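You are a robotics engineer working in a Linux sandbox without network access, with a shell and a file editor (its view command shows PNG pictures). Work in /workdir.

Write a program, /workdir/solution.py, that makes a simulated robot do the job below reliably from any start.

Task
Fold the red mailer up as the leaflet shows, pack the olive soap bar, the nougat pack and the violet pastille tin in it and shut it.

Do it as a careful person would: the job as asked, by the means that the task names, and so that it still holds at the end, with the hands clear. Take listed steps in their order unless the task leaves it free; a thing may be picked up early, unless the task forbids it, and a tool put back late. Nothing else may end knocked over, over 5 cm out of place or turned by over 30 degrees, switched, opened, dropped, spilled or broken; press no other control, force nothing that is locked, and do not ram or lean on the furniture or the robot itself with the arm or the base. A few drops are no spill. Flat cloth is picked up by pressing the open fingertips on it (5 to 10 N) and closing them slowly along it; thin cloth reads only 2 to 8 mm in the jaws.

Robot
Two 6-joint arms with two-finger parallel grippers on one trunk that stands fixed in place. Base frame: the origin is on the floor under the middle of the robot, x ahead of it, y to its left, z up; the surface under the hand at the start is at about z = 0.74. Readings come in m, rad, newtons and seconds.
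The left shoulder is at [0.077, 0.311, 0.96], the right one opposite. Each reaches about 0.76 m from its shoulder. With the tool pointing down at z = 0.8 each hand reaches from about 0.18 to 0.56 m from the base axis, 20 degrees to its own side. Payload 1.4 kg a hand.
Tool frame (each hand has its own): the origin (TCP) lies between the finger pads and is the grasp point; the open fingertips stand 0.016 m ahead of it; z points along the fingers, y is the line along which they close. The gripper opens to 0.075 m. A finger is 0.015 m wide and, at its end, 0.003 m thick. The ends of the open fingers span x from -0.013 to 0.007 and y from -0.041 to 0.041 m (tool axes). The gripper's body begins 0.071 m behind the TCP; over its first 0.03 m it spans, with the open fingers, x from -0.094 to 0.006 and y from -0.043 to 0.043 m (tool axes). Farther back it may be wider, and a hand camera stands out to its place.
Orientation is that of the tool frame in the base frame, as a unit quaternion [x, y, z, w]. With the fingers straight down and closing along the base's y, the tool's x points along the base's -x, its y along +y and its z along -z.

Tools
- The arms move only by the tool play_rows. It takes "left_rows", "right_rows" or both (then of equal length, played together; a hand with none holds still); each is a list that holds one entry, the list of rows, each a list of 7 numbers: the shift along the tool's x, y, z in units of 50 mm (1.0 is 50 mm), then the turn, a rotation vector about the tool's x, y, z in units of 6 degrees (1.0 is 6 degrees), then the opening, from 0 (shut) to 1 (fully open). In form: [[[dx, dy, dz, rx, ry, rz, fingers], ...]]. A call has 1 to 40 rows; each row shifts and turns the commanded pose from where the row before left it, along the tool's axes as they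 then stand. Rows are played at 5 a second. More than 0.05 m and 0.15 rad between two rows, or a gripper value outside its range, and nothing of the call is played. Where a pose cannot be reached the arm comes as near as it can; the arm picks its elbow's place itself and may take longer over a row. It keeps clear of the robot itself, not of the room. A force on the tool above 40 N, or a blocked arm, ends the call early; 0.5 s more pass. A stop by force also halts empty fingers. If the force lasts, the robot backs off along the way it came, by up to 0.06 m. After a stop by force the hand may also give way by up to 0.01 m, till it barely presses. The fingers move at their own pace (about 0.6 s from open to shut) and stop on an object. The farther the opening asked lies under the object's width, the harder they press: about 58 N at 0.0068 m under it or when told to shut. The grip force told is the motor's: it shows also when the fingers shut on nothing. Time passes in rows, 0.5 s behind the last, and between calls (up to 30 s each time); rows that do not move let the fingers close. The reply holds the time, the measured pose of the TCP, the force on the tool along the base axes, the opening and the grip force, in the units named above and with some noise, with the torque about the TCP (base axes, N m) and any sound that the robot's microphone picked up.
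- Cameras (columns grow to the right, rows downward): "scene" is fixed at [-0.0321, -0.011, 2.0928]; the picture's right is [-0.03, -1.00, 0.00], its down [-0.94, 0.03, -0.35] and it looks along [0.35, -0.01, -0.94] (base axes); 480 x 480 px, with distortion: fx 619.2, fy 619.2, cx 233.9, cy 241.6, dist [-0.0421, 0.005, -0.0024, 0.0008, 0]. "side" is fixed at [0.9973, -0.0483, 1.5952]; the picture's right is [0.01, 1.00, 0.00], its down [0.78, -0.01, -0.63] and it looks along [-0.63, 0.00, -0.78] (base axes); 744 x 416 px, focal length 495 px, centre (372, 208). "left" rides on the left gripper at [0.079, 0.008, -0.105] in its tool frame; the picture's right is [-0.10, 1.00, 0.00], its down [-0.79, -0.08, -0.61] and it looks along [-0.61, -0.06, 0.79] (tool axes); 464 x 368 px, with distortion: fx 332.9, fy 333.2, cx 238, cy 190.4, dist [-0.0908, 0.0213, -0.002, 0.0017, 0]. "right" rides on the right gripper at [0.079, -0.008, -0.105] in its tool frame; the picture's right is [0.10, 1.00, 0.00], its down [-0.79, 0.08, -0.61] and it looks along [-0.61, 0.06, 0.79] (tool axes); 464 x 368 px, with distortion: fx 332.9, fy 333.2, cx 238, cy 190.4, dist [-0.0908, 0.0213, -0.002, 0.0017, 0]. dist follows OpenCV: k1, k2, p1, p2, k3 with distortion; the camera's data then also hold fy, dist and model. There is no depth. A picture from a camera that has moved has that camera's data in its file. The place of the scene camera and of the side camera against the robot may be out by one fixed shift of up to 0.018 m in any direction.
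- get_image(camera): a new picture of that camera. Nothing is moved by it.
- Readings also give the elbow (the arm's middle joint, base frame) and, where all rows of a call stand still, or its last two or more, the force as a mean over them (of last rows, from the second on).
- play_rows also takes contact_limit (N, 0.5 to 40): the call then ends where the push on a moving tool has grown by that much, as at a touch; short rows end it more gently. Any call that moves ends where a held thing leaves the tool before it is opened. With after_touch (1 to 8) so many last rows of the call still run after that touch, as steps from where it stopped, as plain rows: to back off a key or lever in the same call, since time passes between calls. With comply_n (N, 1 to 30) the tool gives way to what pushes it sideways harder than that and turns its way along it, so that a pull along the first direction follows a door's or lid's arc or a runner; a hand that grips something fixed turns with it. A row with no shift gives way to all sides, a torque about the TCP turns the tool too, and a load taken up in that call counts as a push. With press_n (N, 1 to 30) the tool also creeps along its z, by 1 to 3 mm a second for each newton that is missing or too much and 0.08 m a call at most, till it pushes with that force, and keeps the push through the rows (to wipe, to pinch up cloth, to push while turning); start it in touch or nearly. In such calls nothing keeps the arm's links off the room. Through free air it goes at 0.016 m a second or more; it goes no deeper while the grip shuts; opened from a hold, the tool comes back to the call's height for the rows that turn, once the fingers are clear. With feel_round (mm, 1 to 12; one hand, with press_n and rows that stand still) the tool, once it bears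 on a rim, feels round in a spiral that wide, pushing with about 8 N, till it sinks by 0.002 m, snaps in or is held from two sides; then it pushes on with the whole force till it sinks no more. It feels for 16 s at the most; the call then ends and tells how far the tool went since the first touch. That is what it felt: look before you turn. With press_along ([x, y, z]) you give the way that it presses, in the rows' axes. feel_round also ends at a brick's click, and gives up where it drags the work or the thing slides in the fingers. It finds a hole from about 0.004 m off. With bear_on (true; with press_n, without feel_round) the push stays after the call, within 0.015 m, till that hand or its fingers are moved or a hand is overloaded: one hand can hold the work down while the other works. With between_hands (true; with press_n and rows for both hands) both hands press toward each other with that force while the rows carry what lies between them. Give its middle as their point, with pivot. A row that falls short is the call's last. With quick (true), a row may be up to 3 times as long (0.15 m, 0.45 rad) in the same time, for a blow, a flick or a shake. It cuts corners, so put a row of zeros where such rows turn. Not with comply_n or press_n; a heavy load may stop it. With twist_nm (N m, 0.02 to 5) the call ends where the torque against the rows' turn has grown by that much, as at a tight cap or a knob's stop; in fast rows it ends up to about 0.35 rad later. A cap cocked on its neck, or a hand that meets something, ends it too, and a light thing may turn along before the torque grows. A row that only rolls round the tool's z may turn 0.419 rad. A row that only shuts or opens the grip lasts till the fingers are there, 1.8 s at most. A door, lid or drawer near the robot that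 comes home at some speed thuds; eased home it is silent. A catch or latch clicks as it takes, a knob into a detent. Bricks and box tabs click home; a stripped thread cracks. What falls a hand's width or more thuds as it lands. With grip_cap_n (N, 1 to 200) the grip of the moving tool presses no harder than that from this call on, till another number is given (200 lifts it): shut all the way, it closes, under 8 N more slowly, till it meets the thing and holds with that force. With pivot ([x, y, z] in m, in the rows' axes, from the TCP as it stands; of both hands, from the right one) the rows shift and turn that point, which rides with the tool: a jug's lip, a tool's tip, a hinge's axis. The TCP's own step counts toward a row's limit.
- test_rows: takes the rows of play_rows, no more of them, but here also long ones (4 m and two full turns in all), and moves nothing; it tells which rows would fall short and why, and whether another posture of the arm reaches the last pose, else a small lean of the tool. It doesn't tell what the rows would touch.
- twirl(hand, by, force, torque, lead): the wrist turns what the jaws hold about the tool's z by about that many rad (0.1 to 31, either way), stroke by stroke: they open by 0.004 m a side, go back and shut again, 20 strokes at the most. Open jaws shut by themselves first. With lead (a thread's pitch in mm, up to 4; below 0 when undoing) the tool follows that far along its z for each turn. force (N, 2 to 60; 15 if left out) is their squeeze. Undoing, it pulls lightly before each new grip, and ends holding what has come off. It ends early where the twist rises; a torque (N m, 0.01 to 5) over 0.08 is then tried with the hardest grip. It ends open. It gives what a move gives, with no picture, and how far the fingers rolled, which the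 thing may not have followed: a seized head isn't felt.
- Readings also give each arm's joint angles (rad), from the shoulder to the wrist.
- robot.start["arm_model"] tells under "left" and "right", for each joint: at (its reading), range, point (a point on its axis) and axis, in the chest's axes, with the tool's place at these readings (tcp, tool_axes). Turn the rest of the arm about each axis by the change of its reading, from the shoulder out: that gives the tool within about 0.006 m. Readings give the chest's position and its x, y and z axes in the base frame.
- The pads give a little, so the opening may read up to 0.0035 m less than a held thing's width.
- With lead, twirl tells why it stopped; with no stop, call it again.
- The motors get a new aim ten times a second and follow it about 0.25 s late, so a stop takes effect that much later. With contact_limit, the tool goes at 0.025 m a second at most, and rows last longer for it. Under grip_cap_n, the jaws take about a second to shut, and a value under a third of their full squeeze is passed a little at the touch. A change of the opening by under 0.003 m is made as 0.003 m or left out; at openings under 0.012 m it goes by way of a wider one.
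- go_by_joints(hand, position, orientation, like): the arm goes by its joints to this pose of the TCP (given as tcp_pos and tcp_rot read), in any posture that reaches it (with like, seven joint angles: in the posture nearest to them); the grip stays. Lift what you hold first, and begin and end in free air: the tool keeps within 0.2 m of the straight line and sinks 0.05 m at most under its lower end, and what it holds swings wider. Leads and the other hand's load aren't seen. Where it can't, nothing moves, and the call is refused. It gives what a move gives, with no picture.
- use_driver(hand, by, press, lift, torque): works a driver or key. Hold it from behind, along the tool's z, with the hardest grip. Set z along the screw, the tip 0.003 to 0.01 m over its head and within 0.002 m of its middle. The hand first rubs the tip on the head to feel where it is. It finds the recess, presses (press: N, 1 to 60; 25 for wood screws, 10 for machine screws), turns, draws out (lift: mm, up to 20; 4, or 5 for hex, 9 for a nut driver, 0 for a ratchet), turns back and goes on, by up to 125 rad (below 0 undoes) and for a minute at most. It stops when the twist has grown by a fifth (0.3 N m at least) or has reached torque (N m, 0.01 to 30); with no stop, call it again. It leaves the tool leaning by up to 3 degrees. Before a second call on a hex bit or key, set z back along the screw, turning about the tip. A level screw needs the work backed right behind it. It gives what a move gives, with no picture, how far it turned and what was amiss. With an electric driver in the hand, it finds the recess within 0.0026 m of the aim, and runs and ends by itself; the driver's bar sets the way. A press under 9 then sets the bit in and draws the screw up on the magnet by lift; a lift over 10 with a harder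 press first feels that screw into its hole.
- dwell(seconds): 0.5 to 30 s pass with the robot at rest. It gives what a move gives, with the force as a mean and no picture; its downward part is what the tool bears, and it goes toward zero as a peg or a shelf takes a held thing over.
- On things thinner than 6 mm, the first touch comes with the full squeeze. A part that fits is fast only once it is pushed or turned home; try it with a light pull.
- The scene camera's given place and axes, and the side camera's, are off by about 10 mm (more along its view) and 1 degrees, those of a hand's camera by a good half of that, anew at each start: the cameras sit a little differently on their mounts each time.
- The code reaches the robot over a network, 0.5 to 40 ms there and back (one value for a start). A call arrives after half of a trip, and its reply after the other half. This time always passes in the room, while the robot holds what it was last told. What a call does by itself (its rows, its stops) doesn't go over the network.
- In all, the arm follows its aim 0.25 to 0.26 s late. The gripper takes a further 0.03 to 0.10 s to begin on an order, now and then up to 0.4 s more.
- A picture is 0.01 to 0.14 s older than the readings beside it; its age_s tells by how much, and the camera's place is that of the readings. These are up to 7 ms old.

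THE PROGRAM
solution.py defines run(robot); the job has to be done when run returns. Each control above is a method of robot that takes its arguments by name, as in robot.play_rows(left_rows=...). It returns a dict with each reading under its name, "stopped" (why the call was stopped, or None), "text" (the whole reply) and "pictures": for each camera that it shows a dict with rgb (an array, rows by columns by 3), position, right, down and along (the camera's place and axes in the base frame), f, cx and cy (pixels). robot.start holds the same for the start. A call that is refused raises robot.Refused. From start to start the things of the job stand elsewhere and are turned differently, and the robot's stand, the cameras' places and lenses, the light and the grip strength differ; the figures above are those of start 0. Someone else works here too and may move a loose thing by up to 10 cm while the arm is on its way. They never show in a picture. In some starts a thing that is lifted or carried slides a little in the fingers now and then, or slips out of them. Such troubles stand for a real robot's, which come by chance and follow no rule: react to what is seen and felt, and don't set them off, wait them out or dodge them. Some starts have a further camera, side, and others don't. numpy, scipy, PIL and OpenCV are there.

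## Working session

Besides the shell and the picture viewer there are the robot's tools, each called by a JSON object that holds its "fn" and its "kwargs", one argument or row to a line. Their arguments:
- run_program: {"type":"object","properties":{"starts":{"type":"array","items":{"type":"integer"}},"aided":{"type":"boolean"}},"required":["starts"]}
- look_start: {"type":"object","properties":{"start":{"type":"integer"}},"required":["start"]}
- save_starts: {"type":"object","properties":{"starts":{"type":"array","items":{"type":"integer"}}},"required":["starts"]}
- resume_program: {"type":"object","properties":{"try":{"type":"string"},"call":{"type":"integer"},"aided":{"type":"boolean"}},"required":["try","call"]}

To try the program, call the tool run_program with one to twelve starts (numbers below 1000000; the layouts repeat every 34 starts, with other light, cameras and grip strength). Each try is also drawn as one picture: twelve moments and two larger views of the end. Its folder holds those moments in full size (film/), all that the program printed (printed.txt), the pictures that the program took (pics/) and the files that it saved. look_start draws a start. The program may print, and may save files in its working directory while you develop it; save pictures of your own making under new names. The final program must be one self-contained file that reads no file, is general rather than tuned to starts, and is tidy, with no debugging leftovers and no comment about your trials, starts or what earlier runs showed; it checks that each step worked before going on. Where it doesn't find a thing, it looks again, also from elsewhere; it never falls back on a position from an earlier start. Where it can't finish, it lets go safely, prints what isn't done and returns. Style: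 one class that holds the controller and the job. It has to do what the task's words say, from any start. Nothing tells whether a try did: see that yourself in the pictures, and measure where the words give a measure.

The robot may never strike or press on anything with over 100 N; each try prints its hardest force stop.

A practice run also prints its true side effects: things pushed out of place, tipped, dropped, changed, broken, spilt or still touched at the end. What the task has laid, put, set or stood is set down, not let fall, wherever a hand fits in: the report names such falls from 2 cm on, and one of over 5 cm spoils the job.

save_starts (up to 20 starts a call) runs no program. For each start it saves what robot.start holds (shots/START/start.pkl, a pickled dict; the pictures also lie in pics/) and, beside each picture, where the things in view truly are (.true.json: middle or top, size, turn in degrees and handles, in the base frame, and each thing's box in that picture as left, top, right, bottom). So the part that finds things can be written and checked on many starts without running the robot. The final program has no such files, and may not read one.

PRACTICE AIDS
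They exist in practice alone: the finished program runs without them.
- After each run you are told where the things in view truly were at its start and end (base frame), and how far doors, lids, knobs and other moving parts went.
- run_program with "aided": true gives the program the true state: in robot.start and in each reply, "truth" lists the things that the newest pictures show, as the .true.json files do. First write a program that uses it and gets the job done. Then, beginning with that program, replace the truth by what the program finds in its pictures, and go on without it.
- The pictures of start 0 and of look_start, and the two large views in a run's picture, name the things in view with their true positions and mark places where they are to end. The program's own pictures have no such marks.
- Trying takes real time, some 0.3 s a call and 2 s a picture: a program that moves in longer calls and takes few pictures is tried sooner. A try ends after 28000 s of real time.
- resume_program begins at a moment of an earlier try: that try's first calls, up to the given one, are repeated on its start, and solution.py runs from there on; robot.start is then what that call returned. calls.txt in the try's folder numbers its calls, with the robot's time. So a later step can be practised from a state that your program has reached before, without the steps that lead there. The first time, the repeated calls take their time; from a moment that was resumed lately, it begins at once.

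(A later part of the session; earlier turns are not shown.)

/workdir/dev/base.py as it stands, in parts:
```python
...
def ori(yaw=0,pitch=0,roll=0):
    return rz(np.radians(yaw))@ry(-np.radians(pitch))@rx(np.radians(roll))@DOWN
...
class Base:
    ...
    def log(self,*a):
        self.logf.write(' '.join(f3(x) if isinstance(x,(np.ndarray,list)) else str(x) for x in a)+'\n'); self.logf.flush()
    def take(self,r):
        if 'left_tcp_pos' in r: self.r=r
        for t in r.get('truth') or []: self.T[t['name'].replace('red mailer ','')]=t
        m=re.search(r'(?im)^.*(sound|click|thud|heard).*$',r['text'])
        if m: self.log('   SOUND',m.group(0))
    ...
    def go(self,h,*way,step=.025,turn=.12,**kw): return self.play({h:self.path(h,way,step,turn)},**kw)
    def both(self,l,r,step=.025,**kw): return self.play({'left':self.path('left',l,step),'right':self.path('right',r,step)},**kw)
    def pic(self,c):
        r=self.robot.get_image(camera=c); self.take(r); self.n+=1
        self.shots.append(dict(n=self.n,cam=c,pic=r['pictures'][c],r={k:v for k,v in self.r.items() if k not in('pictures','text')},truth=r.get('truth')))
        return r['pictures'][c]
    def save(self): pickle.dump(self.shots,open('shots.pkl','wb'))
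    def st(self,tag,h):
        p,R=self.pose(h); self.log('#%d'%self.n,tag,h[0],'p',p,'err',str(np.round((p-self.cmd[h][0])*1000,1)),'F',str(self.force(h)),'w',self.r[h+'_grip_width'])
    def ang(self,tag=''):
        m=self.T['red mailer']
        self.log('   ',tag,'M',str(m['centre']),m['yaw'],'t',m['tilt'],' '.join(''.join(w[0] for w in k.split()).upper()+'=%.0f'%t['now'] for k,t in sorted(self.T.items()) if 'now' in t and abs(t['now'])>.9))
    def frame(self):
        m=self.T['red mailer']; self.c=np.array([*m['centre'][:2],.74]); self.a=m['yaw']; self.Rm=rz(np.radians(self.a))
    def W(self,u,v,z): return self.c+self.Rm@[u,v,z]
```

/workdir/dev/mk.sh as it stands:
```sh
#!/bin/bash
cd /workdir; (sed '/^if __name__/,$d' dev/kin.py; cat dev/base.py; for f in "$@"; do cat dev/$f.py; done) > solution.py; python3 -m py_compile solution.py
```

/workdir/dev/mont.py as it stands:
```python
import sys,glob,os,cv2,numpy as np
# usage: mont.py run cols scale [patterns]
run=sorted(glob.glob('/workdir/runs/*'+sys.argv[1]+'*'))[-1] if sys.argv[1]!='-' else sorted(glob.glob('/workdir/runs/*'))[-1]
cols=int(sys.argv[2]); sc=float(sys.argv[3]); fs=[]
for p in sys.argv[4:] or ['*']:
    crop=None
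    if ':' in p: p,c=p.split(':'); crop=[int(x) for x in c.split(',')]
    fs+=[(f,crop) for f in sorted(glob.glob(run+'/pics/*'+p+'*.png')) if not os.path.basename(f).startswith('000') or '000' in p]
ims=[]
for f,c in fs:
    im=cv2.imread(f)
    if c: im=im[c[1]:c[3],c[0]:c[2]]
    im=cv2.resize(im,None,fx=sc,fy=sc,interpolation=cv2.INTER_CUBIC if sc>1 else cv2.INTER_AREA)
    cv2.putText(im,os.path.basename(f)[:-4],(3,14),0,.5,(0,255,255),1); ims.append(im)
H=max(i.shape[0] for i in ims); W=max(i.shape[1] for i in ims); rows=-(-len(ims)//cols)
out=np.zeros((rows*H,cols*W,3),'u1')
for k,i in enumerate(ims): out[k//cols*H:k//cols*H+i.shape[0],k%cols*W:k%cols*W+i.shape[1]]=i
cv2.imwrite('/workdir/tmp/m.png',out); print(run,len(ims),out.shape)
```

View /workdir/tmp/m.png

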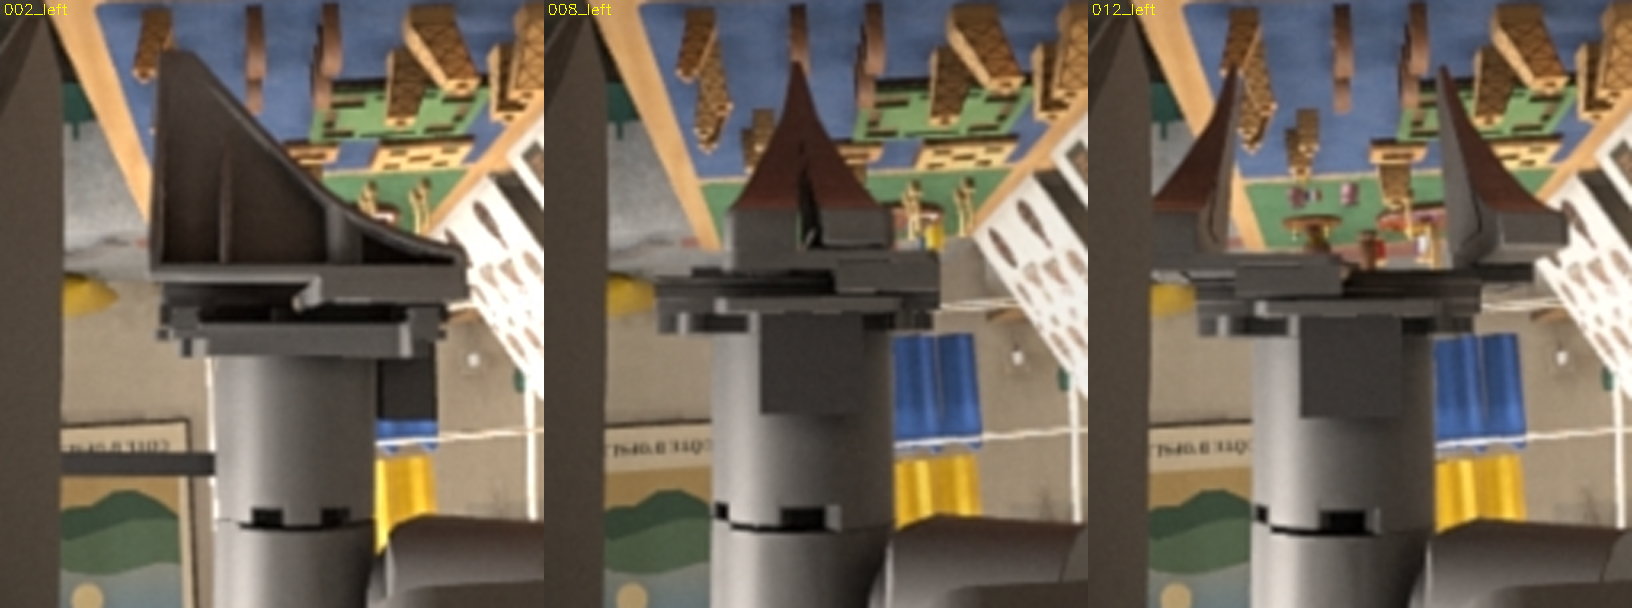

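```bash
cd /workdir
cat >> dev/base.py <<'E'
    def tip(self,h,p,R=None,g=None,off=(0,0,.016)):
        R=self.cmd[h][1] if R is None else R
        return (np.array(p)-R@np.array(off),R,g)
E
cat > dev/e2.py <<'E'
def run(robot):
    J=Base(robot); J.pic('side'); J.frame(); W=J.W
    a=J.a+90
    L=ori(a+20,0,0); R=ori(a-90,-10)
    c=(.005,0,.016)
    J.both([J.tip('left',W(-.04,0,.08),L,0)],[J.tip('right',W(.245,0,.10),R,0,c)])
    J.both([J.tip('left',W(-.04,0,-.012),L,0)],[J.tip('right',W(.245,0,.02),R,0,c)],step=.015)
    J.st('hold','left')
    J.go('right',J.tip('right',W(.245,0,-.006),R,0,c),step=.006); J.st('down','right'); J.pic('right'); J.pic('side')
    for u in (.232,.226,.22,.215):
        J.go('right',J.tip('right',W(u,0,-.004),R,0,c),step=.006); J.st('in','right'); J.ang()
    J.pic('right')
    for t in (3,6,10,20,30,45,60,75,90,105,120):
        r=.122 if t<15 else .11; s=np.radians(t)
        J.go('right',J.tip('right',W(.0933+r*np.cos(s),0,r*np.sin(s)),R,0,c),step=.01); J.st('arc%d'%t,'right')
        if t in (10,45,90,120): J.pic('side')
        J.ang()
    J.go('right',(J.cmd['right'][0]+[0,-.12,.08],)); J.pic('side'); J.ang('free')
    J.take(robot.dwell(seconds=10)); J.pic('side'); J.ang('later')
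    J.save()
E
dev/mk.sh e2
```

```text
(no output)
```

{"fn": "run_program", "kwargs": {
  "starts": [0],
  "aided": true
}}

```text
start 0: the program ran to its end; ended at 36 s after 30 calls; force stops 0; side effects: gift mailer is still touched; picture: runs/005_start0/film.png
truly, at the start (base frame, m): red mailer middle [0.36, -0.084, 0.741], turned -91.0 degrees; olive soap bar middle [0.614, 0.182, 0.748], turned 46.0 degrees; red mailer inside top [0.364, -0.084, 0.743], turned -91.0 degrees; nougat pack middle [0.548, -0.297, 0.748], turned -77.0 degrees; violet pastille tin middle [0.386, 0.202, 0.748], turned 157.0 degrees; red mailer right front ear middle [0.274, -0.196, 0.741], turned to -0.0 degrees (shut 90.0, open 0.0); red mailer front wall middle [0.275, -0.083, 0.741], turned to 0.0 degrees (shut 90.0, open 0.0); red mailer right outer wall middle [0.358, -0.209, 0.741], turned to -0.0 degrees (shut 90.0, open 0.0); red mailer right wall top middle [0.358, -0.244, 0.741], turned to 0.0 degrees (shut 90.0, open 0.0); red mailer right inner wall middle [0.357, -0.278, 0.741], turned to 0.0 degrees (shut 90.0, open 0.0); red mailer right back ear middle [0.443, -0.199, 0.741], turned to 0.0 degrees (shut 90.0, open 0.0); red mailer back wall middle [0.446, -0.085, 0.741], turned to -0.0 degrees (shut 90.0, open 0.0); red mailer left front ear middle [0.278, 0.031, 0.741], turned to -0.0 degrees (shut 90.0, open 0.0); red mailer left outer wall middle [0.362, 0.041, 0.741], turned to -0.0 degrees (shut 90.0, open 0.0); red mailer left wall top middle [0.363, 0.076, 0.741], turned to 0.0 degrees (shut 90.0, open 0.0); red mailer left back ear middle [0.446, 0.028, 0.741], turned to 0.0 degrees (shut 90.0, open 0.0)
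truly, at the end (base frame, m): red mailer middle [0.36, -0.084, 0.741], turned -91.0 degrees; olive soap bar middle [0.614, 0.182, 0.748], turned 46.0 degrees; red mailer inside top [0.364, -0.084, 0.743], turned -91.0 degrees; nougat pack middle [0.548, -0.297, 0.748], turned -77.0 degrees; violet pastille tin middle [0.386, 0.202, 0.748], turned 157.0 degrees; red mailer left outer wall middle [0.362, 0.041, 0.741], turned to 0.0 degrees (shut 90.0, open 0.0); red mailer back wall middle [0.446, -0.085, 0.741], turned to -0.0 degrees (shut 90.0, open 0.0); red mailer front wall middle [0.275, -0.083, 0.741], turned to 0.0 degrees (shut 90.0, open 0.0); red mailer left back ear middle [0.446, 0.028, 0.742], turned to 0.0 degrees (shut 90.0, open 0.0); red mailer left front ear middle [0.278, 0.031, 0.741], turned to 0.0 degrees (shut 90.0, open 0.0); red mailer left wall top middle [0.363, 0.076, 0.741], turned to -0.0 degrees (shut 90.0, open 0.0); red mailer left inner wall middle [0.364, 0.11, 0.741], turned to 0.0 degrees (shut 90.0, open 0.0); red mailer right outer wall middle [0.358, -0.209, 0.741], turned to -0.0 degrees (shut 90.0, open 0.0); red mailer lid middle [0.53, -0.087, 0.741], turned to 0.0 degrees (shut 90.0, open 0.0); red mailer right back ear middle [0.443, -0.199, 0.742], turned to 0.0 degrees (shut 90.0, open 0.0); red mailer left lid wing middle [0.532, 0.018, 0.741], turned to 0.0 degrees (shut 90.0, open 0.0)
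truly, parts that move: red mailer right front ear turns from 90 (shut) to 0 (open) degrees: -0 at the start, -0 to -0 on the way, -0 at the end; red mailer front wall turns from 90 (shut) to 0 (open) degrees: 0 at the start, 0 to 0 on the way, 0 at the end; red mailer right outer wall turns from 90 (shut) to 0 (open) degrees: -0 at the start, -0 to -0 on the way, -0 at the end; red mailer right wall top turns from 90 (shut) to 0 (open) degrees: 0 at the start, 0 to 0 on the way, -0 at the end; red mailer right inner wall turns from 90 (shut) to 0 (open) degrees: 0 at the start, 0 to 0 on the way, 0 at the end; red mailer right back ear turns from 90 (shut) to 0 (open) degrees: 0 at the start, 0 to 0 on the way, 0 at the end; red mailer back wall turns from 90 (shut) to 0 (open) degrees: -0 at the start, -0 to -0 on the way, -0 at the end; red mailer left front ear turns from 90 (shut) to 0 (open) degrees: -0 at the start, -0 to -0 on the way, 0 at the end
```

```bash
cd /workdir; cat $(ls -d runs/* | tail -1)/log.txt; python3 dev/mont.py - 3 1.1 side:130,0,590,368 right
```

```text
#3 hold l p [0.3614 -0.0468 0.7609] err [ 0.7 -2.8 16.9] F [ 1.  -1.3  6.7] w 0.0
#4 down r p [0.3564 -0.3381 0.7532] err [ 0.8 -1.4  4.3] F [-1.2 -0.3  6. ] w 0.0
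#7 in r p [0.3582 -0.3320 0.7529] err [ 2.4 -8.3  2. ] F [-0.2 -3.9  3.2] w 0.0
     M [0.36, -0.084, 0.741] -91.0 t 0 
#8 in r p [0.3593 -0.3234 0.7529] err [ 3.4 -5.7  2. ] F [ 1.7 -2.   2.1] w 0.0
     M [0.36, -0.084, 0.741] -91.0 t 0 
#9 in r p [0.3596 -0.3211 0.7525] err [ 3.6 -9.4  1.6] F [ 0.  -3.6  2.2] w 0.0
     M [0.36, -0.084, 0.741] -91.0 t 0 
#10 in r p [0.3605 -0.3125 0.7528] err [ 4.4 -5.8  1.9] F [-1.4 -1.5  1.6] w 0.0
     M [0.36, -0.084, 0.741] -91.0 t 0 
#12 arc3 r p [0.3561 -0.3104 0.7589] err [-0.  -3.6 -2.4] F [ 1.1 -0.7 -0.4] w 0.0
     M [0.36, -0.084, 0.741] -91.0 t 0 
#13 arc6 r p [0.3548 -0.3090 0.7646] err [-1.3 -2.7 -3. ] F [ 0.2  0.1 -1.3] w 0.0
     M [0.36, -0.084, 0.741] -91.0 t 0 
#14 arc10 r p [0.3547 -0.3081 0.7731] err [-1.4 -3.  -3. ] F [ 0.6  0.  -0.9] w 0.0
     M [0.36, -0.084, 0.741] -91.0 t 0 
#16 arc20 r p [0.3565 -0.2911 0.7911] err [ 0.1 -2.8 -1.4] F [ 0.7  0.2 -0.8] w 0.0
     M [0.36, -0.084, 0.741] -91.0 t 0 
#17 arc30 r p [0.3546 -0.2825 0.8077] err [-2.  -2.3 -2.2] F [ 0.1  0.2 -2.2] w 0.0
     M [0.36, -0.084, 0.741] -91.0 t 0 
#18 arc45 r p [0.3564 -0.2643 0.8313] err [-0.5 -1.5 -1.4] F [ 0.9 -0.4 -1.3] w 0.0
     M [0.36, -0.084, 0.741] -91.0 t 0 
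#20 arc60 r p [0.3572 -0.2416 0.8483] err [-0.1 -1.6 -1.9] F [ 0.4 -0.3 -2.3] w 0.0
     M [0.36, -0.084, 0.741] -91.0 t 0 
#21 arc75 r p [0.3579 -0.2150 0.8597] err [ 0.2 -1.5 -1.4] F [-0.7 -0.4 -1.6] w 0.0
     M [0.36, -0.084, 0.741] -91.0 t 0 
#22 arc90 r p [0.3572 -0.1852 0.8642] err [-1.  -0.2 -0.7] F [-0.8 -0.9 -0.7] w 0.0
     M [0.36, -0.084, 0.741] -91.0 t 0 
#24 arc105 r p [0.3560 -0.1574 0.8626] err [-2.7 -0.9  1.5] F [-1.1 -2.1  0.3] w 0.0
     M [0.36, -0.084, 0.741] -91.0 t 0 
   STOP None ['right hand out of reach, approached as far as the arm can: row 3 (row 3: the arm would meet the other arm; short by 0.007 m and 0.0 rad)']
#25 arc120 r p [0.3573 -0.1374 0.8543] err [-1.9 -7.4  4.1] F [-0.2 -0.9  1.1] w 0.0
     M [0.36, -0.084, 0.741] -91.0 t 0 
    free M [0.36, -0.084, 0.741] -91.0 t 0 
    later M [0.36, -0.084, 0.741] -91.0 t 0 
/workdir/runs/005_start0 10 (1620, 1530, 3)
```

View /workdir/tmp/m.png

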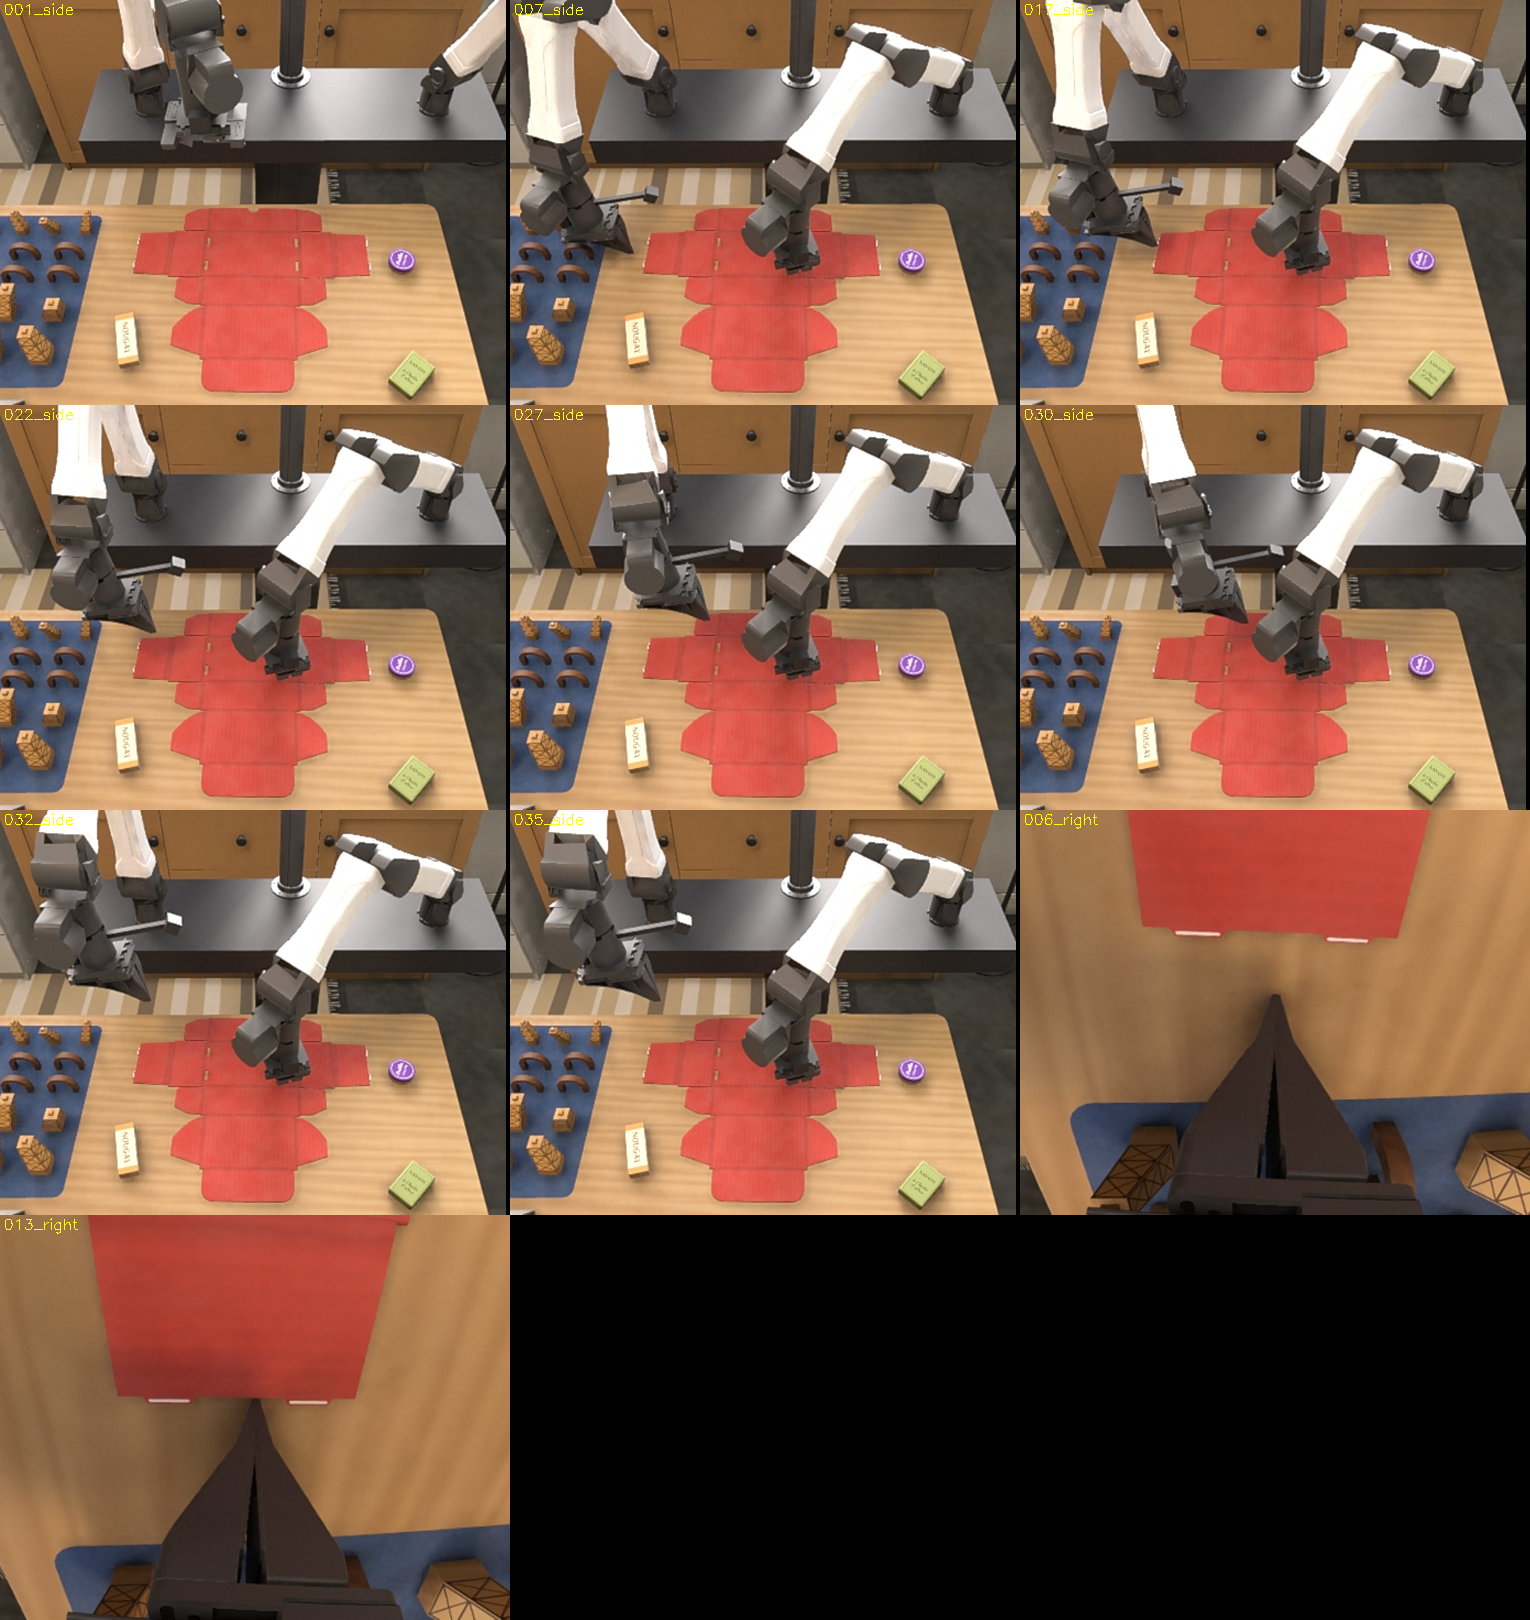

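```bash
cd /workdir; python3 - <<'E'
s=open('dev/base.py').read()
s=s.replace("""        for t in r.get('truth') or []: self.T[t['name'].replace('red mailer ','')]=t""","""        self.fresh=set()
        for t in r.get('truth') or []: self.T[t['name'].replace('red mailer ','')]=t; self.fresh.add(t['name'].replace('red mailer ',''))""")
s=s.replace("""'=%.0f'%t['now'] for k,t""","""'=%.0f'%t['now']+('' if k in self.fresh else '?') for k,t""")
open('dev/base.py','w').write(s)
E
cat > dev/e2.py <<'E'
def run(robot):
    J=Base(robot); J.pic('side'); J.frame(); W=J.W
    a=J.a+90
    L=ori(a+20,0,0); R=ori(a-90,-10)
    c=(.005,0,.016)
    J.both([J.tip('left',W(-.06,0,.08),L,0)],[J.tip('right',W(.245,0,.10),R,0,c)])
    J.both([J.tip('left',W(-.06,0,-.015),L,0)],[J.tip('right',W(.245,0,.02),R,0,c)],step=.015)
    J.st('hold','left')
    for pitch,uu in ((-10,.205),(0,.205),(-30,.205),(-10,.195)):
        R=ori(a-90,pitch); J.log('== pitch',pitch,uu)
        J.go('right',J.tip('right',W(.24,0,.02),R,0,c))
        J.go('right',J.tip('right',W(.24,0,-.004),R,0,c),J.tip('right',W(uu,0,-.003),R,0,c),step=.006); J.st('in','right'); J.pic('right'); J.ang()
        for z in (.005,.012,.02,.035):
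            J.go('right',J.tip('right',W(uu,0,z),R,0,c),step=.005); J.st('z%.3f'%z,'right'); J.ang()
        J.pic('side'); J.ang()
        J.go('right',J.tip('right',W(.25,0,.035),R,0,c)); J.ang('free'); J.log(sorted(J.fresh).__str__())
    J.save()
E
dev/mk.sh e2
```

```text
(no output)
```

{"fn": "run_program", "kwargs": {
  "starts": [0],
  "aided": true
}}

```text
start 0: the program ran to its end; ended at 42 s after 39 calls; force stops 0; side effects: tw arch3 tipped; tw arch3 was pushed out of place; gift mailer is still touched; picture: runs/006_start0/film.png
truly, at the start (base frame, m): red mailer middle [0.36, -0.084, 0.741], turned -91.0 degrees; olive soap bar middle [0.614, 0.182, 0.748], turned 46.0 degrees; red mailer inside top [0.364, -0.084, 0.743], turned -91.0 degrees; nougat pack middle [0.548, -0.297, 0.748], turned -77.0 degrees; violet pastille tin middle [0.386, 0.202, 0.748], turned 157.0 degrees; red mailer right front ear middle [0.274, -0.196, 0.741], turned to -0.0 degrees (shut 90.0, open 0.0); red mailer front wall middle [0.275, -0.083, 0.741], turned to 0.0 degrees (shut 90.0, open 0.0); red mailer right outer wall middle [0.358, -0.209, 0.741], turned to -0.0 degrees (shut 90.0, open 0.0); red mailer right wall top middle [0.358, -0.244, 0.741], turned to 0.0 degrees (shut 90.0, open 0.0); red mailer right inner wall middle [0.357, -0.278, 0.741], turned to 0.0 degrees (shut 90.0, open 0.0); red mailer right back ear middle [0.443, -0.199, 0.741], turned to 0.0 degrees (shut 90.0, open 0.0); red mailer back wall middle [0.446, -0.085, 0.741], turned to -0.0 degrees (shut 90.0, open 0.0); red mailer left front ear middle [0.278, 0.031, 0.741], turned to -0.0 degrees (shut 90.0, open 0.0); red mailer left outer wall middle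 [0.362, 0.041, 0.741], turned to -0.0 degrees (shut 90.0, open 0.0); red mailer left wall top middle [0.363, 0.076, 0.741], turned to 0.0 degrees (shut 90.0, open 0.0); red mailer left back ear middle [0.446, 0.028, 0.741], turned to 0.0 degrees (shut 90.0, open 0.0)
truly, at the end (base frame, m): red mailer middle [0.362, -0.077, 0.741], turned -91.0 degrees; olive soap bar middle [0.614, 0.182, 0.748], turned 46.0 degrees; red mailer inside top [0.366, -0.077, 0.743], turned -91.0 degrees; nougat pack middle [0.548, -0.297, 0.748], turned -77.0 degrees; violet pastille tin middle [0.386, 0.202, 0.748], turned 157.0 degrees; red mailer left outer wall middle [0.364, 0.048, 0.742], turned to 0.0 degrees (shut 90.0, open 0.0); red mailer right inner wall middle [0.357, -0.271, 0.743], turned to 0.1 degrees (shut 90.0, open 0.0); small tower leg middle [0.299, -0.414, 0.766], turned -90.0 degrees; red mailer left back ear middle [0.448, 0.035, 0.742], turned to 0.0 degrees (shut 90.0, open 0.0); red mailer left wall top middle [0.365, 0.083, 0.742], turned to -0.0 degrees (shut 90.0, open 0.0); red mailer left front ear middle [0.28, 0.039, 0.742], turned to 0.0 degrees (shut 90.0, open 0.0); red mailer back wall middle [0.447, -0.079, 0.742], turned to 0.0 degrees (shut 90.0, open 0.0); red mailer front wall middle [0.276, -0.075, 0.742], turned to 0.0 degrees (shut 90.0, open 0.0); tower arch middle [0.391, -0.435, 0.746], turned -90.0 degrees; tower arch middle [0.42, -0.435, 0.762], turned -90.0 degrees; red mailer right wall top middle [0.358, -0.236, 0.742], turned to 0.1 degrees (shut 90.0, open 0.0)
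truly, parts that move: red mailer right front ear turns from 90 (shut) to 0 (open) degrees: -0 at the start, -0 to -0 on the way, 0 at the end; red mailer front wall turns from 90 (shut) to 0 (open) degrees: 0 at the start, 0 to 0 on the way, 0 at the end; red mailer right outer wall turns from 90 (shut) to 0 (open) degrees: -0 at the start, -0 to 3.7 on the way, 0.7 at the end; red mailer right wall top turns from 90 (shut) to 0 (open) degrees: 0 at the start, 0 to 2.1 on the way, 0.1 at the end; red mailer right inner wall turns from 90 (shut) to 0 (open) degrees: 0 at the start, 0 to 1.8 on the way, 0.1 at the end; red mailer right back ear turns from 90 (shut) to 0 (open) degrees: 0 at the start, 0 to 0 on the way, 0 at the end; red mailer back wall turns from 90 (shut) to 0 (open) degrees: -0 at the start, -0 to -0 on the way, 0 at the end; red mailer left front ear turns from 90 (shut) to 0 (open) degrees: -0 at the start, -0 to -0 on the way, 0 at the end
```

```bash
cd /workdir; cat $(ls -d runs/* | tail -1)/log.txt; python3 dev/mont.py - 4 1.2 side:130,120,430,320 right:80,60,380,260
```

```text
#3 hold l p [0.3616 -0.0265 0.7602] err [ 0.6 -2.5 19.2] F [-0.9  0.1  7.9] w 0.0
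== pitch -10 0.205
#5 in r p [0.3645 -0.3101 0.7517] err [  8.2 -13.4  -0.2] F [ 2.7 -4.5 -0.6] w 0.0
     M [0.361, -0.083, 0.741] -91.0 t 0 
#7 z0.005 r p [0.3576 -0.3004 0.7577] err [ 1.3 -3.7 -2.2] F [ 1.6 -0.1 -1.1] w 0.0
     M [0.361, -0.082, 0.741] -91.0 t 0 
#8 z0.012 r p [0.3539 -0.2987 0.7642] err [-2.4 -2.  -2.7] F [-1.3  0.2 -1. ] w 0.0
     M [0.361, -0.082, 0.741] -91.0 t 0 
#9 z0.020 r p [0.3542 -0.2979 0.7725] err [-2.1 -1.2 -2.4] F [-3.  -0.2  0.3] w 0.0
     M [0.361, -0.082, 0.741] -91.0 t 0 
#10 z0.035 r p [0.3546 -0.2984 0.7870] err [-1.7 -1.7 -2.9] F [ 0.9  0.5 -0.9] w 0.0
     M [0.361, -0.083, 0.741] -91.0 t 0 
     M [0.361, -0.083, 0.741] -91.0 t 0 
    free M [0.361, -0.083, 0.741] -91.0 t 0 
['back wall', 'front wall', 'inside', 'left back ear', 'left front ear', 'left outer wall', 'left wall top', 'nougat pack', 'olive soap bar', 'red mailer', 'right inner wall', 'right wall top', 'small tower leg', 'tower arch', 'violet pastille tin']
== pitch 0 0.205
#14 in r p [0.3558 -0.3093 0.7513] err [ -0.5 -15.3  -1.7] F [-0.4 -5.   0.7] w 0.0
     M [0.361, -0.082, 0.741] -91.0 t 0 
#16 z0.005 r p [0.3560 -0.3090 0.7575] err [ -0.3 -15.   -3.5] F [-0.2 -4.5 -0.9] w 0.0
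     M [0.361, -0.082, 0.741] -91.0 t 0 ROW=2
#17 z0.012 r p [0.3562 -0.3084 0.7643] err [ -0.1 -14.4  -3.7] F [ 0.  -4.9 -3.9] w 0.0
     M [0.361, -0.082, 0.741] -91.0 t 0 RIW=2 ROW=4 RWT=2
#18 z0.020 r p [0.3542 -0.2981 0.7734] err [-2.1 -4.1 -2.6] F [-0.7 -0.6 -0.8] w 0.0
     M [0.361, -0.082, 0.741] -91.0 t 0 RIW=1
#19 z0.035 r p [0.3547 -0.2954 0.7889] err [-1.6 -1.4 -2.1] F [ 1.  -0.1 -1.6] w 0.0
     M [0.361, -0.082, 0.741] -91.0 t 0 RIW=1
     M [0.361, -0.082, 0.741] -91.0 t 0 RIW=1
    free M [0.361, -0.082, 0.741] -91.0 t 0 RIW=1
['back wall', 'front wall', 'inside', 'left back ear', 'left front ear', 'left outer wall', 'left wall top', 'nougat pack', 'olive soap bar', 'red mailer', 'right inner wall', 'right wall top', 'small tower leg', 'tower arch', 'violet pastille tin']
== pitch -30 0.205
#23 in r p [0.3639 -0.3078 0.7555] err [ 7.7 -6.5  7.1] F [ 0.4 -7.5  5.3] w 0.0
     M [0.361, -0.082, 0.741] -91.0 t 0 
#25 z0.005 r p [0.3589 -0.3040 0.7569] err [ 2.7 -2.7  0.5] F [ 2.3 -2.8 -2.4] w 0.0
     M [0.361, -0.082, 0.741] -91.0 t 0 
#26 z0.012 r p [0.3555 -0.3005 0.7622] err [-0.7  0.8 -1.2] F [-1.2 -0.2 -1.2] w 0.0
     M [0.361, -0.082, 0.741] -91.0 t 0 
#27 z0.020 r p [0.3553 -0.3011 0.7709] err [-0.9  0.2 -0.5] F [ 0.2  1.3 -2.1] w 0.0
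     M [0.361, -0.082, 0.741] -91.0 t 0 
#28 z0.035 r p [0.3556 -0.3004 0.7855] err [-0.6  0.9 -0.9] F [-0.1 -0.1 -0.8] w 0.0
     M [0.361, -0.082, 0.741] -91.0 t 0 
     M [0.361, -0.082, 0.741] -91.0 t 0 
    free M [0.361, -0.082, 0.741] -91.0 t 0 
['back wall', 'front wall', 'inside', 'left back ear', 'left front ear', 'left inner wall', 'left outer wall', 'left wall top', 'nougat pack', 'olive soap bar', 'red mailer', 'right inner wall', 'right wall top', 'tower arch', 'violet pastille tin']
== pitch -10 0.195
#32 in r p [0.3694 -0.3066 0.7510] err [ 12.9 -19.9  -0.9] F [ 1.  -5.8 -0.2] w 0.0
     M [0.362, -0.079, 0.742] -91.0 t 0 
#34 z0.005 r p [0.3615 -0.2932 0.7573] err [ 5.  -6.5 -2.6] F [ 1.3 -1.4 -1.3] w 0.0
     M [0.362, -0.077, 0.741] -91.0 t 0 
#35 z0.012 r p [0.3554 -0.2881 0.7644] err [-1.1 -1.4 -2.5] F [ 0.1 -0.8 -1.1] w 0.0
     M [0.362, -0.077, 0.741] -91.0 t 0 
#36 z0.020 r p [0.3545 -0.2877 0.7711] err [-2.  -1.  -3.8] F [-0.1 -0.3 -2.4] w 0.0
     M [0.362, -0.077, 0.741] -91.0 t 0 
#37 z0.035 r p [0.3545 -0.2876 0.7869] err [-2.  -0.9 -3. ] F [ 0.2  0.3 -0.7] w 0.0
     M [0.362, -0.077, 0.741] -91.0 t 0 
     M [0.362, -0.077, 0.741] -91.0 t 0 
    free M [0.362, -0.077, 0.741] -91.0 t 0 
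['back wall', 'front wall', 'inside', 'left back ear', 'left front ear', 'left outer wall', 'left wall top', 'nougat pack', 'olive soap bar', 'red mailer', 'right inner wall', 'right wall top', 'small tower leg', 'tower arch', 'violet pastille tin']
/workdir/runs/006_start0 9 (720, 1440, 3)
```

View /workdir/tmp/m.png

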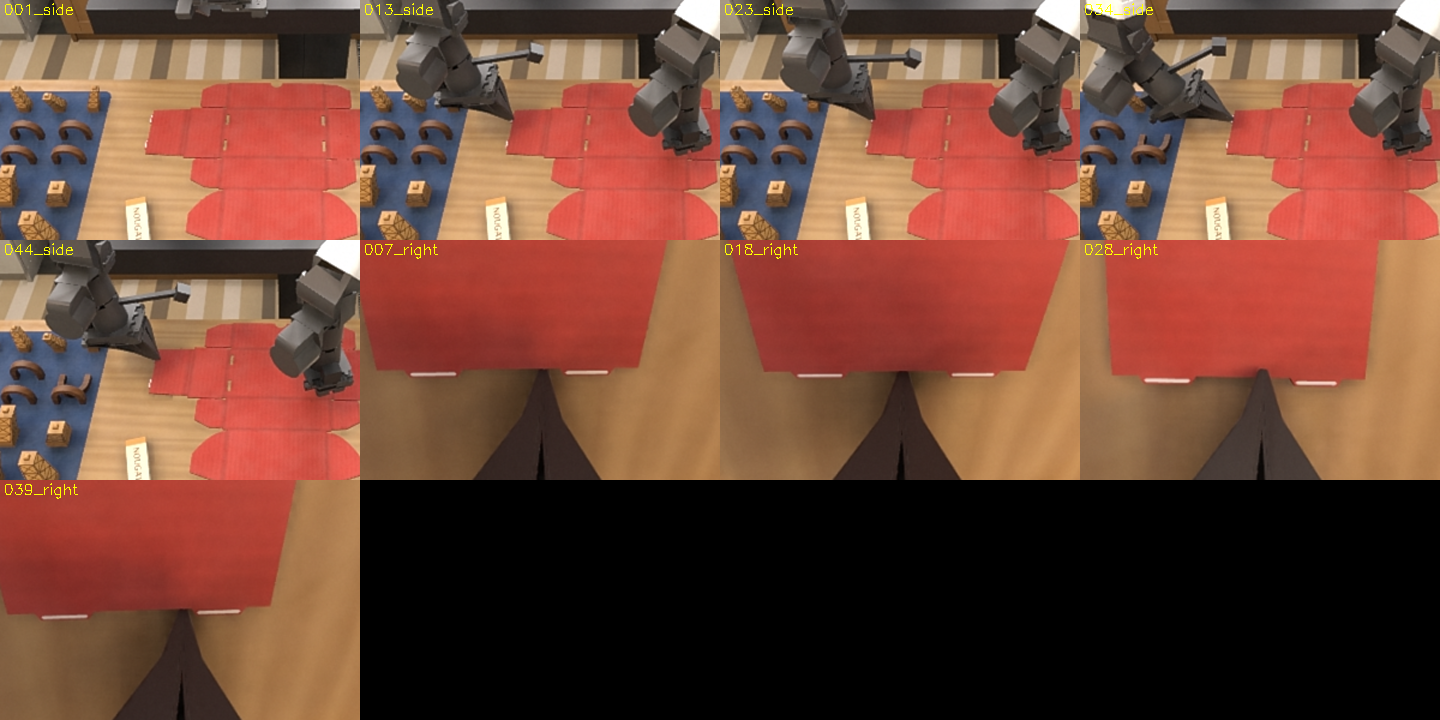

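```bash
cd /workdir; cat > dev/e2.py <<'E'
def run(robot):
    J=Base(robot)
    J.both([([.33,.25,.95],ori(0))],[([.33,-.25,.95],ori(0))])
    J.pic('side'); J.frame(); W=J.W
    a=J.a+90
    Hd=ori(a+20,0,0)
    c=(0,.0375,.016)
    J.both([J.tip('left',W(-.245,0,.10),ori(a,0,-20),1,c)],[J.tip('right',W(.05,0,.08),Hd,0)])
    J.go('right',J.tip('right',W(.05,0,-.018),Hd,0),step=.015)
    J.st('hold','right')
    for roll,uu in ((15,.205),(30,.205),(45,.205),(60,.205)):
        R=ori(a,0,-roll); J.log('== roll',roll,uu)
        J.go('left',J.tip('left',W(-.24,0,.03),R,1,c))
        J.go('left',J.tip('left',W(-.24,0,-.004),R,1,c),J.tip('left',W(-uu,0,-.003),R,1,c),step=.006); J.st('in','left'); J.pic('left'); J.ang()
        for z in (.005,.012,.02,.035):
            J.go('left',J.tip('left',W(-uu,0,z),R,1,c),step=.008); J.st('z%.3f'%z,'left'); J.ang()
        J.pic('left'); J.ang()
        J.go('left',J.tip('left',W(-.25,0,.035),R,1,c)); J.ang('free')
    J.save()
E
dev/mk.sh e2
```

```text
(no output)
```

{"fn": "run_program", "kwargs": {
  "starts": [6],
  "aided": true
}}

```text
start 6: the program ran to its end; ended at 39 s after 40 calls; force stops 0; side effects: gift mailer is still touched; picture: runs/007_start6/film.png
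truly, at the start (base frame, m): red mailer middle [0.417, -0.08, 0.741], turned -90.0 degrees; olive soap bar middle [0.566, 0.16, 0.748], turned -23.0 degrees; red mailer inside top [0.421, -0.08, 0.743], turned -90.0 degrees; nougat pack middle [0.536, -0.344, 0.748], turned -64.0 degrees; violet pastille tin middle [0.382, 0.238, 0.748], turned -32.0 degrees; red mailer right front ear middle [0.333, -0.194, 0.741], turned to -0.0 degrees (shut 90.0, open 0.0); red mailer front wall middle [0.332, -0.08, 0.741], turned to 0.0 degrees (shut 90.0, open 0.0); red mailer left front ear middle [0.333, 0.034, 0.741], turned to -0.0 degrees (shut 90.0, open 0.0); red mailer right outer wall middle [0.417, -0.205, 0.741], turned to -0.0 degrees (shut 90.0, open 0.0); red mailer right wall top middle [0.417, -0.24, 0.741], turned to 0.0 degrees (shut 90.0, open 0.0); red mailer left wall top middle [0.417, 0.08, 0.741], turned to 0.0 degrees (shut 90.0, open 0.0); red mailer left inner wall middle [0.417, 0.114, 0.741], turned to 0.0 degrees (shut 90.0, open 0.0); red mailer left outer wall middle [0.417, 0.045, 0.741], turned to -0.0 degrees (shut 90.0, open 0.0); red mailer right inner wall middle [0.417, -0.274, 0.741], turned to 0.0 degrees (shut 90.0, open 0.0); red mailer right back ear middle [0.501, -0.194, 0.741], turned to 0.0 degrees (shut 90.0, open 0.0); red mailer back wall middle [0.503, -0.08, 0.741], turned to -0.0 degrees (shut 90.0, open 0.0)
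truly, at the end (base frame, m): red mailer middle [0.417, -0.082, 0.741], turned -90.0 degrees; olive soap bar middle [0.566, 0.16, 0.748], turned -23.0 degrees; red mailer inside top [0.421, -0.082, 0.743], turned -90.0 degrees; nougat pack middle [0.536, -0.344, 0.748], turned -64.0 degrees; violet pastille tin middle [0.382, 0.238, 0.748], turned -32.0 degrees; red mailer right outer wall middle [0.417, -0.207, 0.742], turned to 0.0 degrees (shut 90.0, open 0.0); red mailer left inner wall middle [0.418, 0.112, 0.744], turned to 0.6 degrees (shut 90.0, open 0.0); red mailer back wall middle [0.503, -0.082, 0.741], turned to -0.0 degrees (shut 90.0, open 0.0); red mailer front wall middle [0.332, -0.082, 0.742], turned to 0.0 degrees (shut 90.0, open 0.0); red mailer right back ear middle [0.501, -0.196, 0.742], turned to 0.0 degrees (shut 90.0, open 0.0); red mailer right front ear middle [0.333, -0.196, 0.742], turned to 0.0 degrees (shut 90.0, open 0.0); red mailer right wall top middle [0.417, -0.242, 0.742], turned to -0.0 degrees (shut 90.0, open 0.0); red mailer left wall top middle [0.418, 0.078, 0.742], turned to 0.7 degrees (shut 90.0, open 0.0); red mailer left outer wall middle [0.418, 0.043, 0.742], turned to 0.7 degrees (shut 90.0, open 0.0); red mailer right inner wall middle [0.417, -0.276, 0.742], turned to -0.0 degrees (shut 90.0, open 0.0); red mailer left back ear middle [0.502, 0.032, 0.742], turned to 0.0 degrees (shut 90.0, open 0.0)
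truly, parts that move: red mailer right front ear turns from 90 (shut) to 0 (open) degrees: -0 at the start, -0 to -0 on the way, 0 at the end; red mailer front wall turns from 90 (shut) to 0 (open) degrees: 0 at the start, 0 to 0 on the way, 0 at the end; red mailer left front ear turns from 90 (shut) to 0 (open) degrees: -0 at the start, -0 to -0 on the way, 0 at the end; red mailer right outer wall turns from 90 (shut) to 0 (open) degrees: -0 at the start, -0 to -0 on the way, 0 at the end; red mailer right wall top turns from 90 (shut) to 0 (open) degrees: 0 at the start, 0 to 0 on the way, -0 at the end; red mailer left wall top turns from 90 (shut) to 0 (open) degrees: 0 at the start, 0 to 0.7 on the way, 0.7 at the end; red mailer left inner wall turns from 90 (shut) to 0 (open) degrees: 0 at the start, 0 to 0.6 on the way, 0.6 at the end; red mailer left outer wall turns from 90 (shut) to 0 (open) degrees: -0 at the start, -0 to 1 on the way, 0.7 at the end
```

```bash
cd /workdir; cat $(ls -d runs/* | tail -1)/log.txt; python3 dev/mont.py - 4 1.4 left:160,40,460,260
```

```text
#4 hold r p [0.4170 -0.1290 0.7590] err [ 0.  1. 21.] F [-4.3 -1.5  9.3] w 0.0
== roll 15 0.205
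#6 in l p [0.4169 0.1015 0.7636] err [-0.1  8.6  1.4] F [-3.3  3.4  2.8] w 0.075
     M [0.417, -0.08, 0.741] -90.0 t 0 
#8 z0.005 l p [0.4157 0.0994 0.7655] err [-1.3  6.5 -4.7] F [2.  1.  0.2] w 0.075
     M [0.417, -0.08, 0.741] -90.0 t 0 
#9 z0.012 l p [0.4155 0.0982 0.7724] err [-1.5  5.3 -4.8] F [ 5.  -2.  -1.6] w 0.075
     M [0.417, -0.08, 0.741] -90.0 t 0 
#10 z0.020 l p [0.4152 0.0975 0.7815] err [-1.8  4.6 -3.7] F [-0.1  0.2 -1.5] w 0.075
     M [0.417, -0.08, 0.741] -90.0 t 0 
#11 z0.035 l p [0.4157 0.0962 0.7957] err [-1.3  3.3 -4.5] F [ 0.8  0.7 -1.2] w 0.075
     M [0.417, -0.08, 0.741] -90.0 t 0 
     M [0.417, -0.08, 0.741] -90.0 t 0 
    free M [0.417, -0.08, 0.741] -90.0 t 0 
== roll 30 0.205
#15 in l p [0.4176 0.1069 0.7737] err [0.6 6.4 4.1] F [1.1 2.  1. ] w 0.075
     M [0.417, -0.08, 0.741] -90.0 t 0 
#17 z0.005 l p [0.4164 0.1074 0.7747] err [-0.6  6.9 -2.9] F [ 2.3  0.6 -2.1] w 0.075
     M [0.417, -0.08, 0.741] -90.0 t 0 
#18 z0.012 l p [0.4153 0.1042 0.7788] err [-1.7  3.7 -5.8] F [ 0.4 -0.1 -1. ] w 0.075
     M [0.417, -0.08, 0.741] -90.0 t 0 
#19 z0.020 l p [0.4156 0.1032 0.7895] err [-1.4  2.7 -3.1] F [ 4.2  0.1 -1.9] w 0.075
     M [0.417, -0.08, 0.741] -90.0 t 0 
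#20 z0.035 l p [0.4157 0.1034 0.8038] err [-1.3  2.9 -3.8] F [-0.8  0.  -0.6] w 0.075
     M [0.417, -0.08, 0.741] -90.0 t 0 
     M [0.417, -0.08, 0.741] -90.0 t 0 
    free M [0.417, -0.08, 0.741] -90.0 t 0 
== roll 45 0.205
#24 in l p [0.4224 0.1240 0.7778] err [ 5.4 14.2  3. ] F [-1.3  6.8  6. ] w 0.075
     M [0.417, -0.08, 0.741] -90.0 t 0 
#26 z0.005 l p [0.4191 0.1180 0.7794] err [ 2.1  8.2 -3.4] F [-0.7  2.6  0.7] w 0.075
     M [0.417, -0.081, 0.741] -90.0 t 0 
#27 z0.012 l p [0.4174 0.1175 0.7808] err [ 0.4  7.7 -9. ] F [ 0.3  2.  -2. ] w 0.075
     M [0.417, -0.081, 0.741] -90.0 t 0 
#28 z0.020 l p [0.4173 0.1147 0.7920] err [ 0.3  4.9 -5.8] F [ 1.5  0.8 -1.3] w 0.075
     M [0.417, -0.081, 0.741] -90.0 t 0 
#29 z0.035 l p [0.4161 0.1115 0.8082] err [-0.9  1.7 -4.6] F [ 2.3  1.3 -3.7] w 0.075
     M [0.417, -0.081, 0.741] -90.0 t 0 
     M [0.417, -0.081, 0.741] -90.0 t 0 
    free M [0.417, -0.081, 0.741] -90.0 t 0 
== roll 60 0.205
#33 in l p [0.4217 0.1307 0.7806] err [ 4.7 10.6  3.1] F [-2.   4.   4.6] w 0.075
     M [0.417, -0.082, 0.741] -90.0 t 0 
#35 z0.005 l p [0.4194 0.1301 0.7816] err [ 2.4 10.  -3.9] F [ 5.2  4.8 -2.9] w 0.075
     M [0.417, -0.082, 0.741] -90.0 t 0 
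#36 z0.012 l p [0.4192 0.1294 0.7864] err [ 2.2  9.3 -6.1] F [ 1.3  3.9 -1.4] w 0.075
     M [0.417, -0.082, 0.741] -90.0 t 0 LOW=1
#37 z0.020 l p [0.4165 0.1232 0.7955] err [-0.5  3.1 -5. ] F [-2.6 -1.   1. ] w 0.075
     M [0.417, -0.082, 0.741] -90.0 t 0 
#38 z0.035 l p [0.4167 0.1224 0.8088] err [-0.3  2.3 -6.7] F [ 0.1  0.1 -0.8] w 0.075
     M [0.417, -0.082, 0.741] -90.0 t 0 
     M [0.417, -0.082, 0.741] -90.0 t 0 
    free M [0.417, -0.082, 0.741] -90.0 t 0 
/workdir/runs/007_start6 8 (616, 1680, 3)
```

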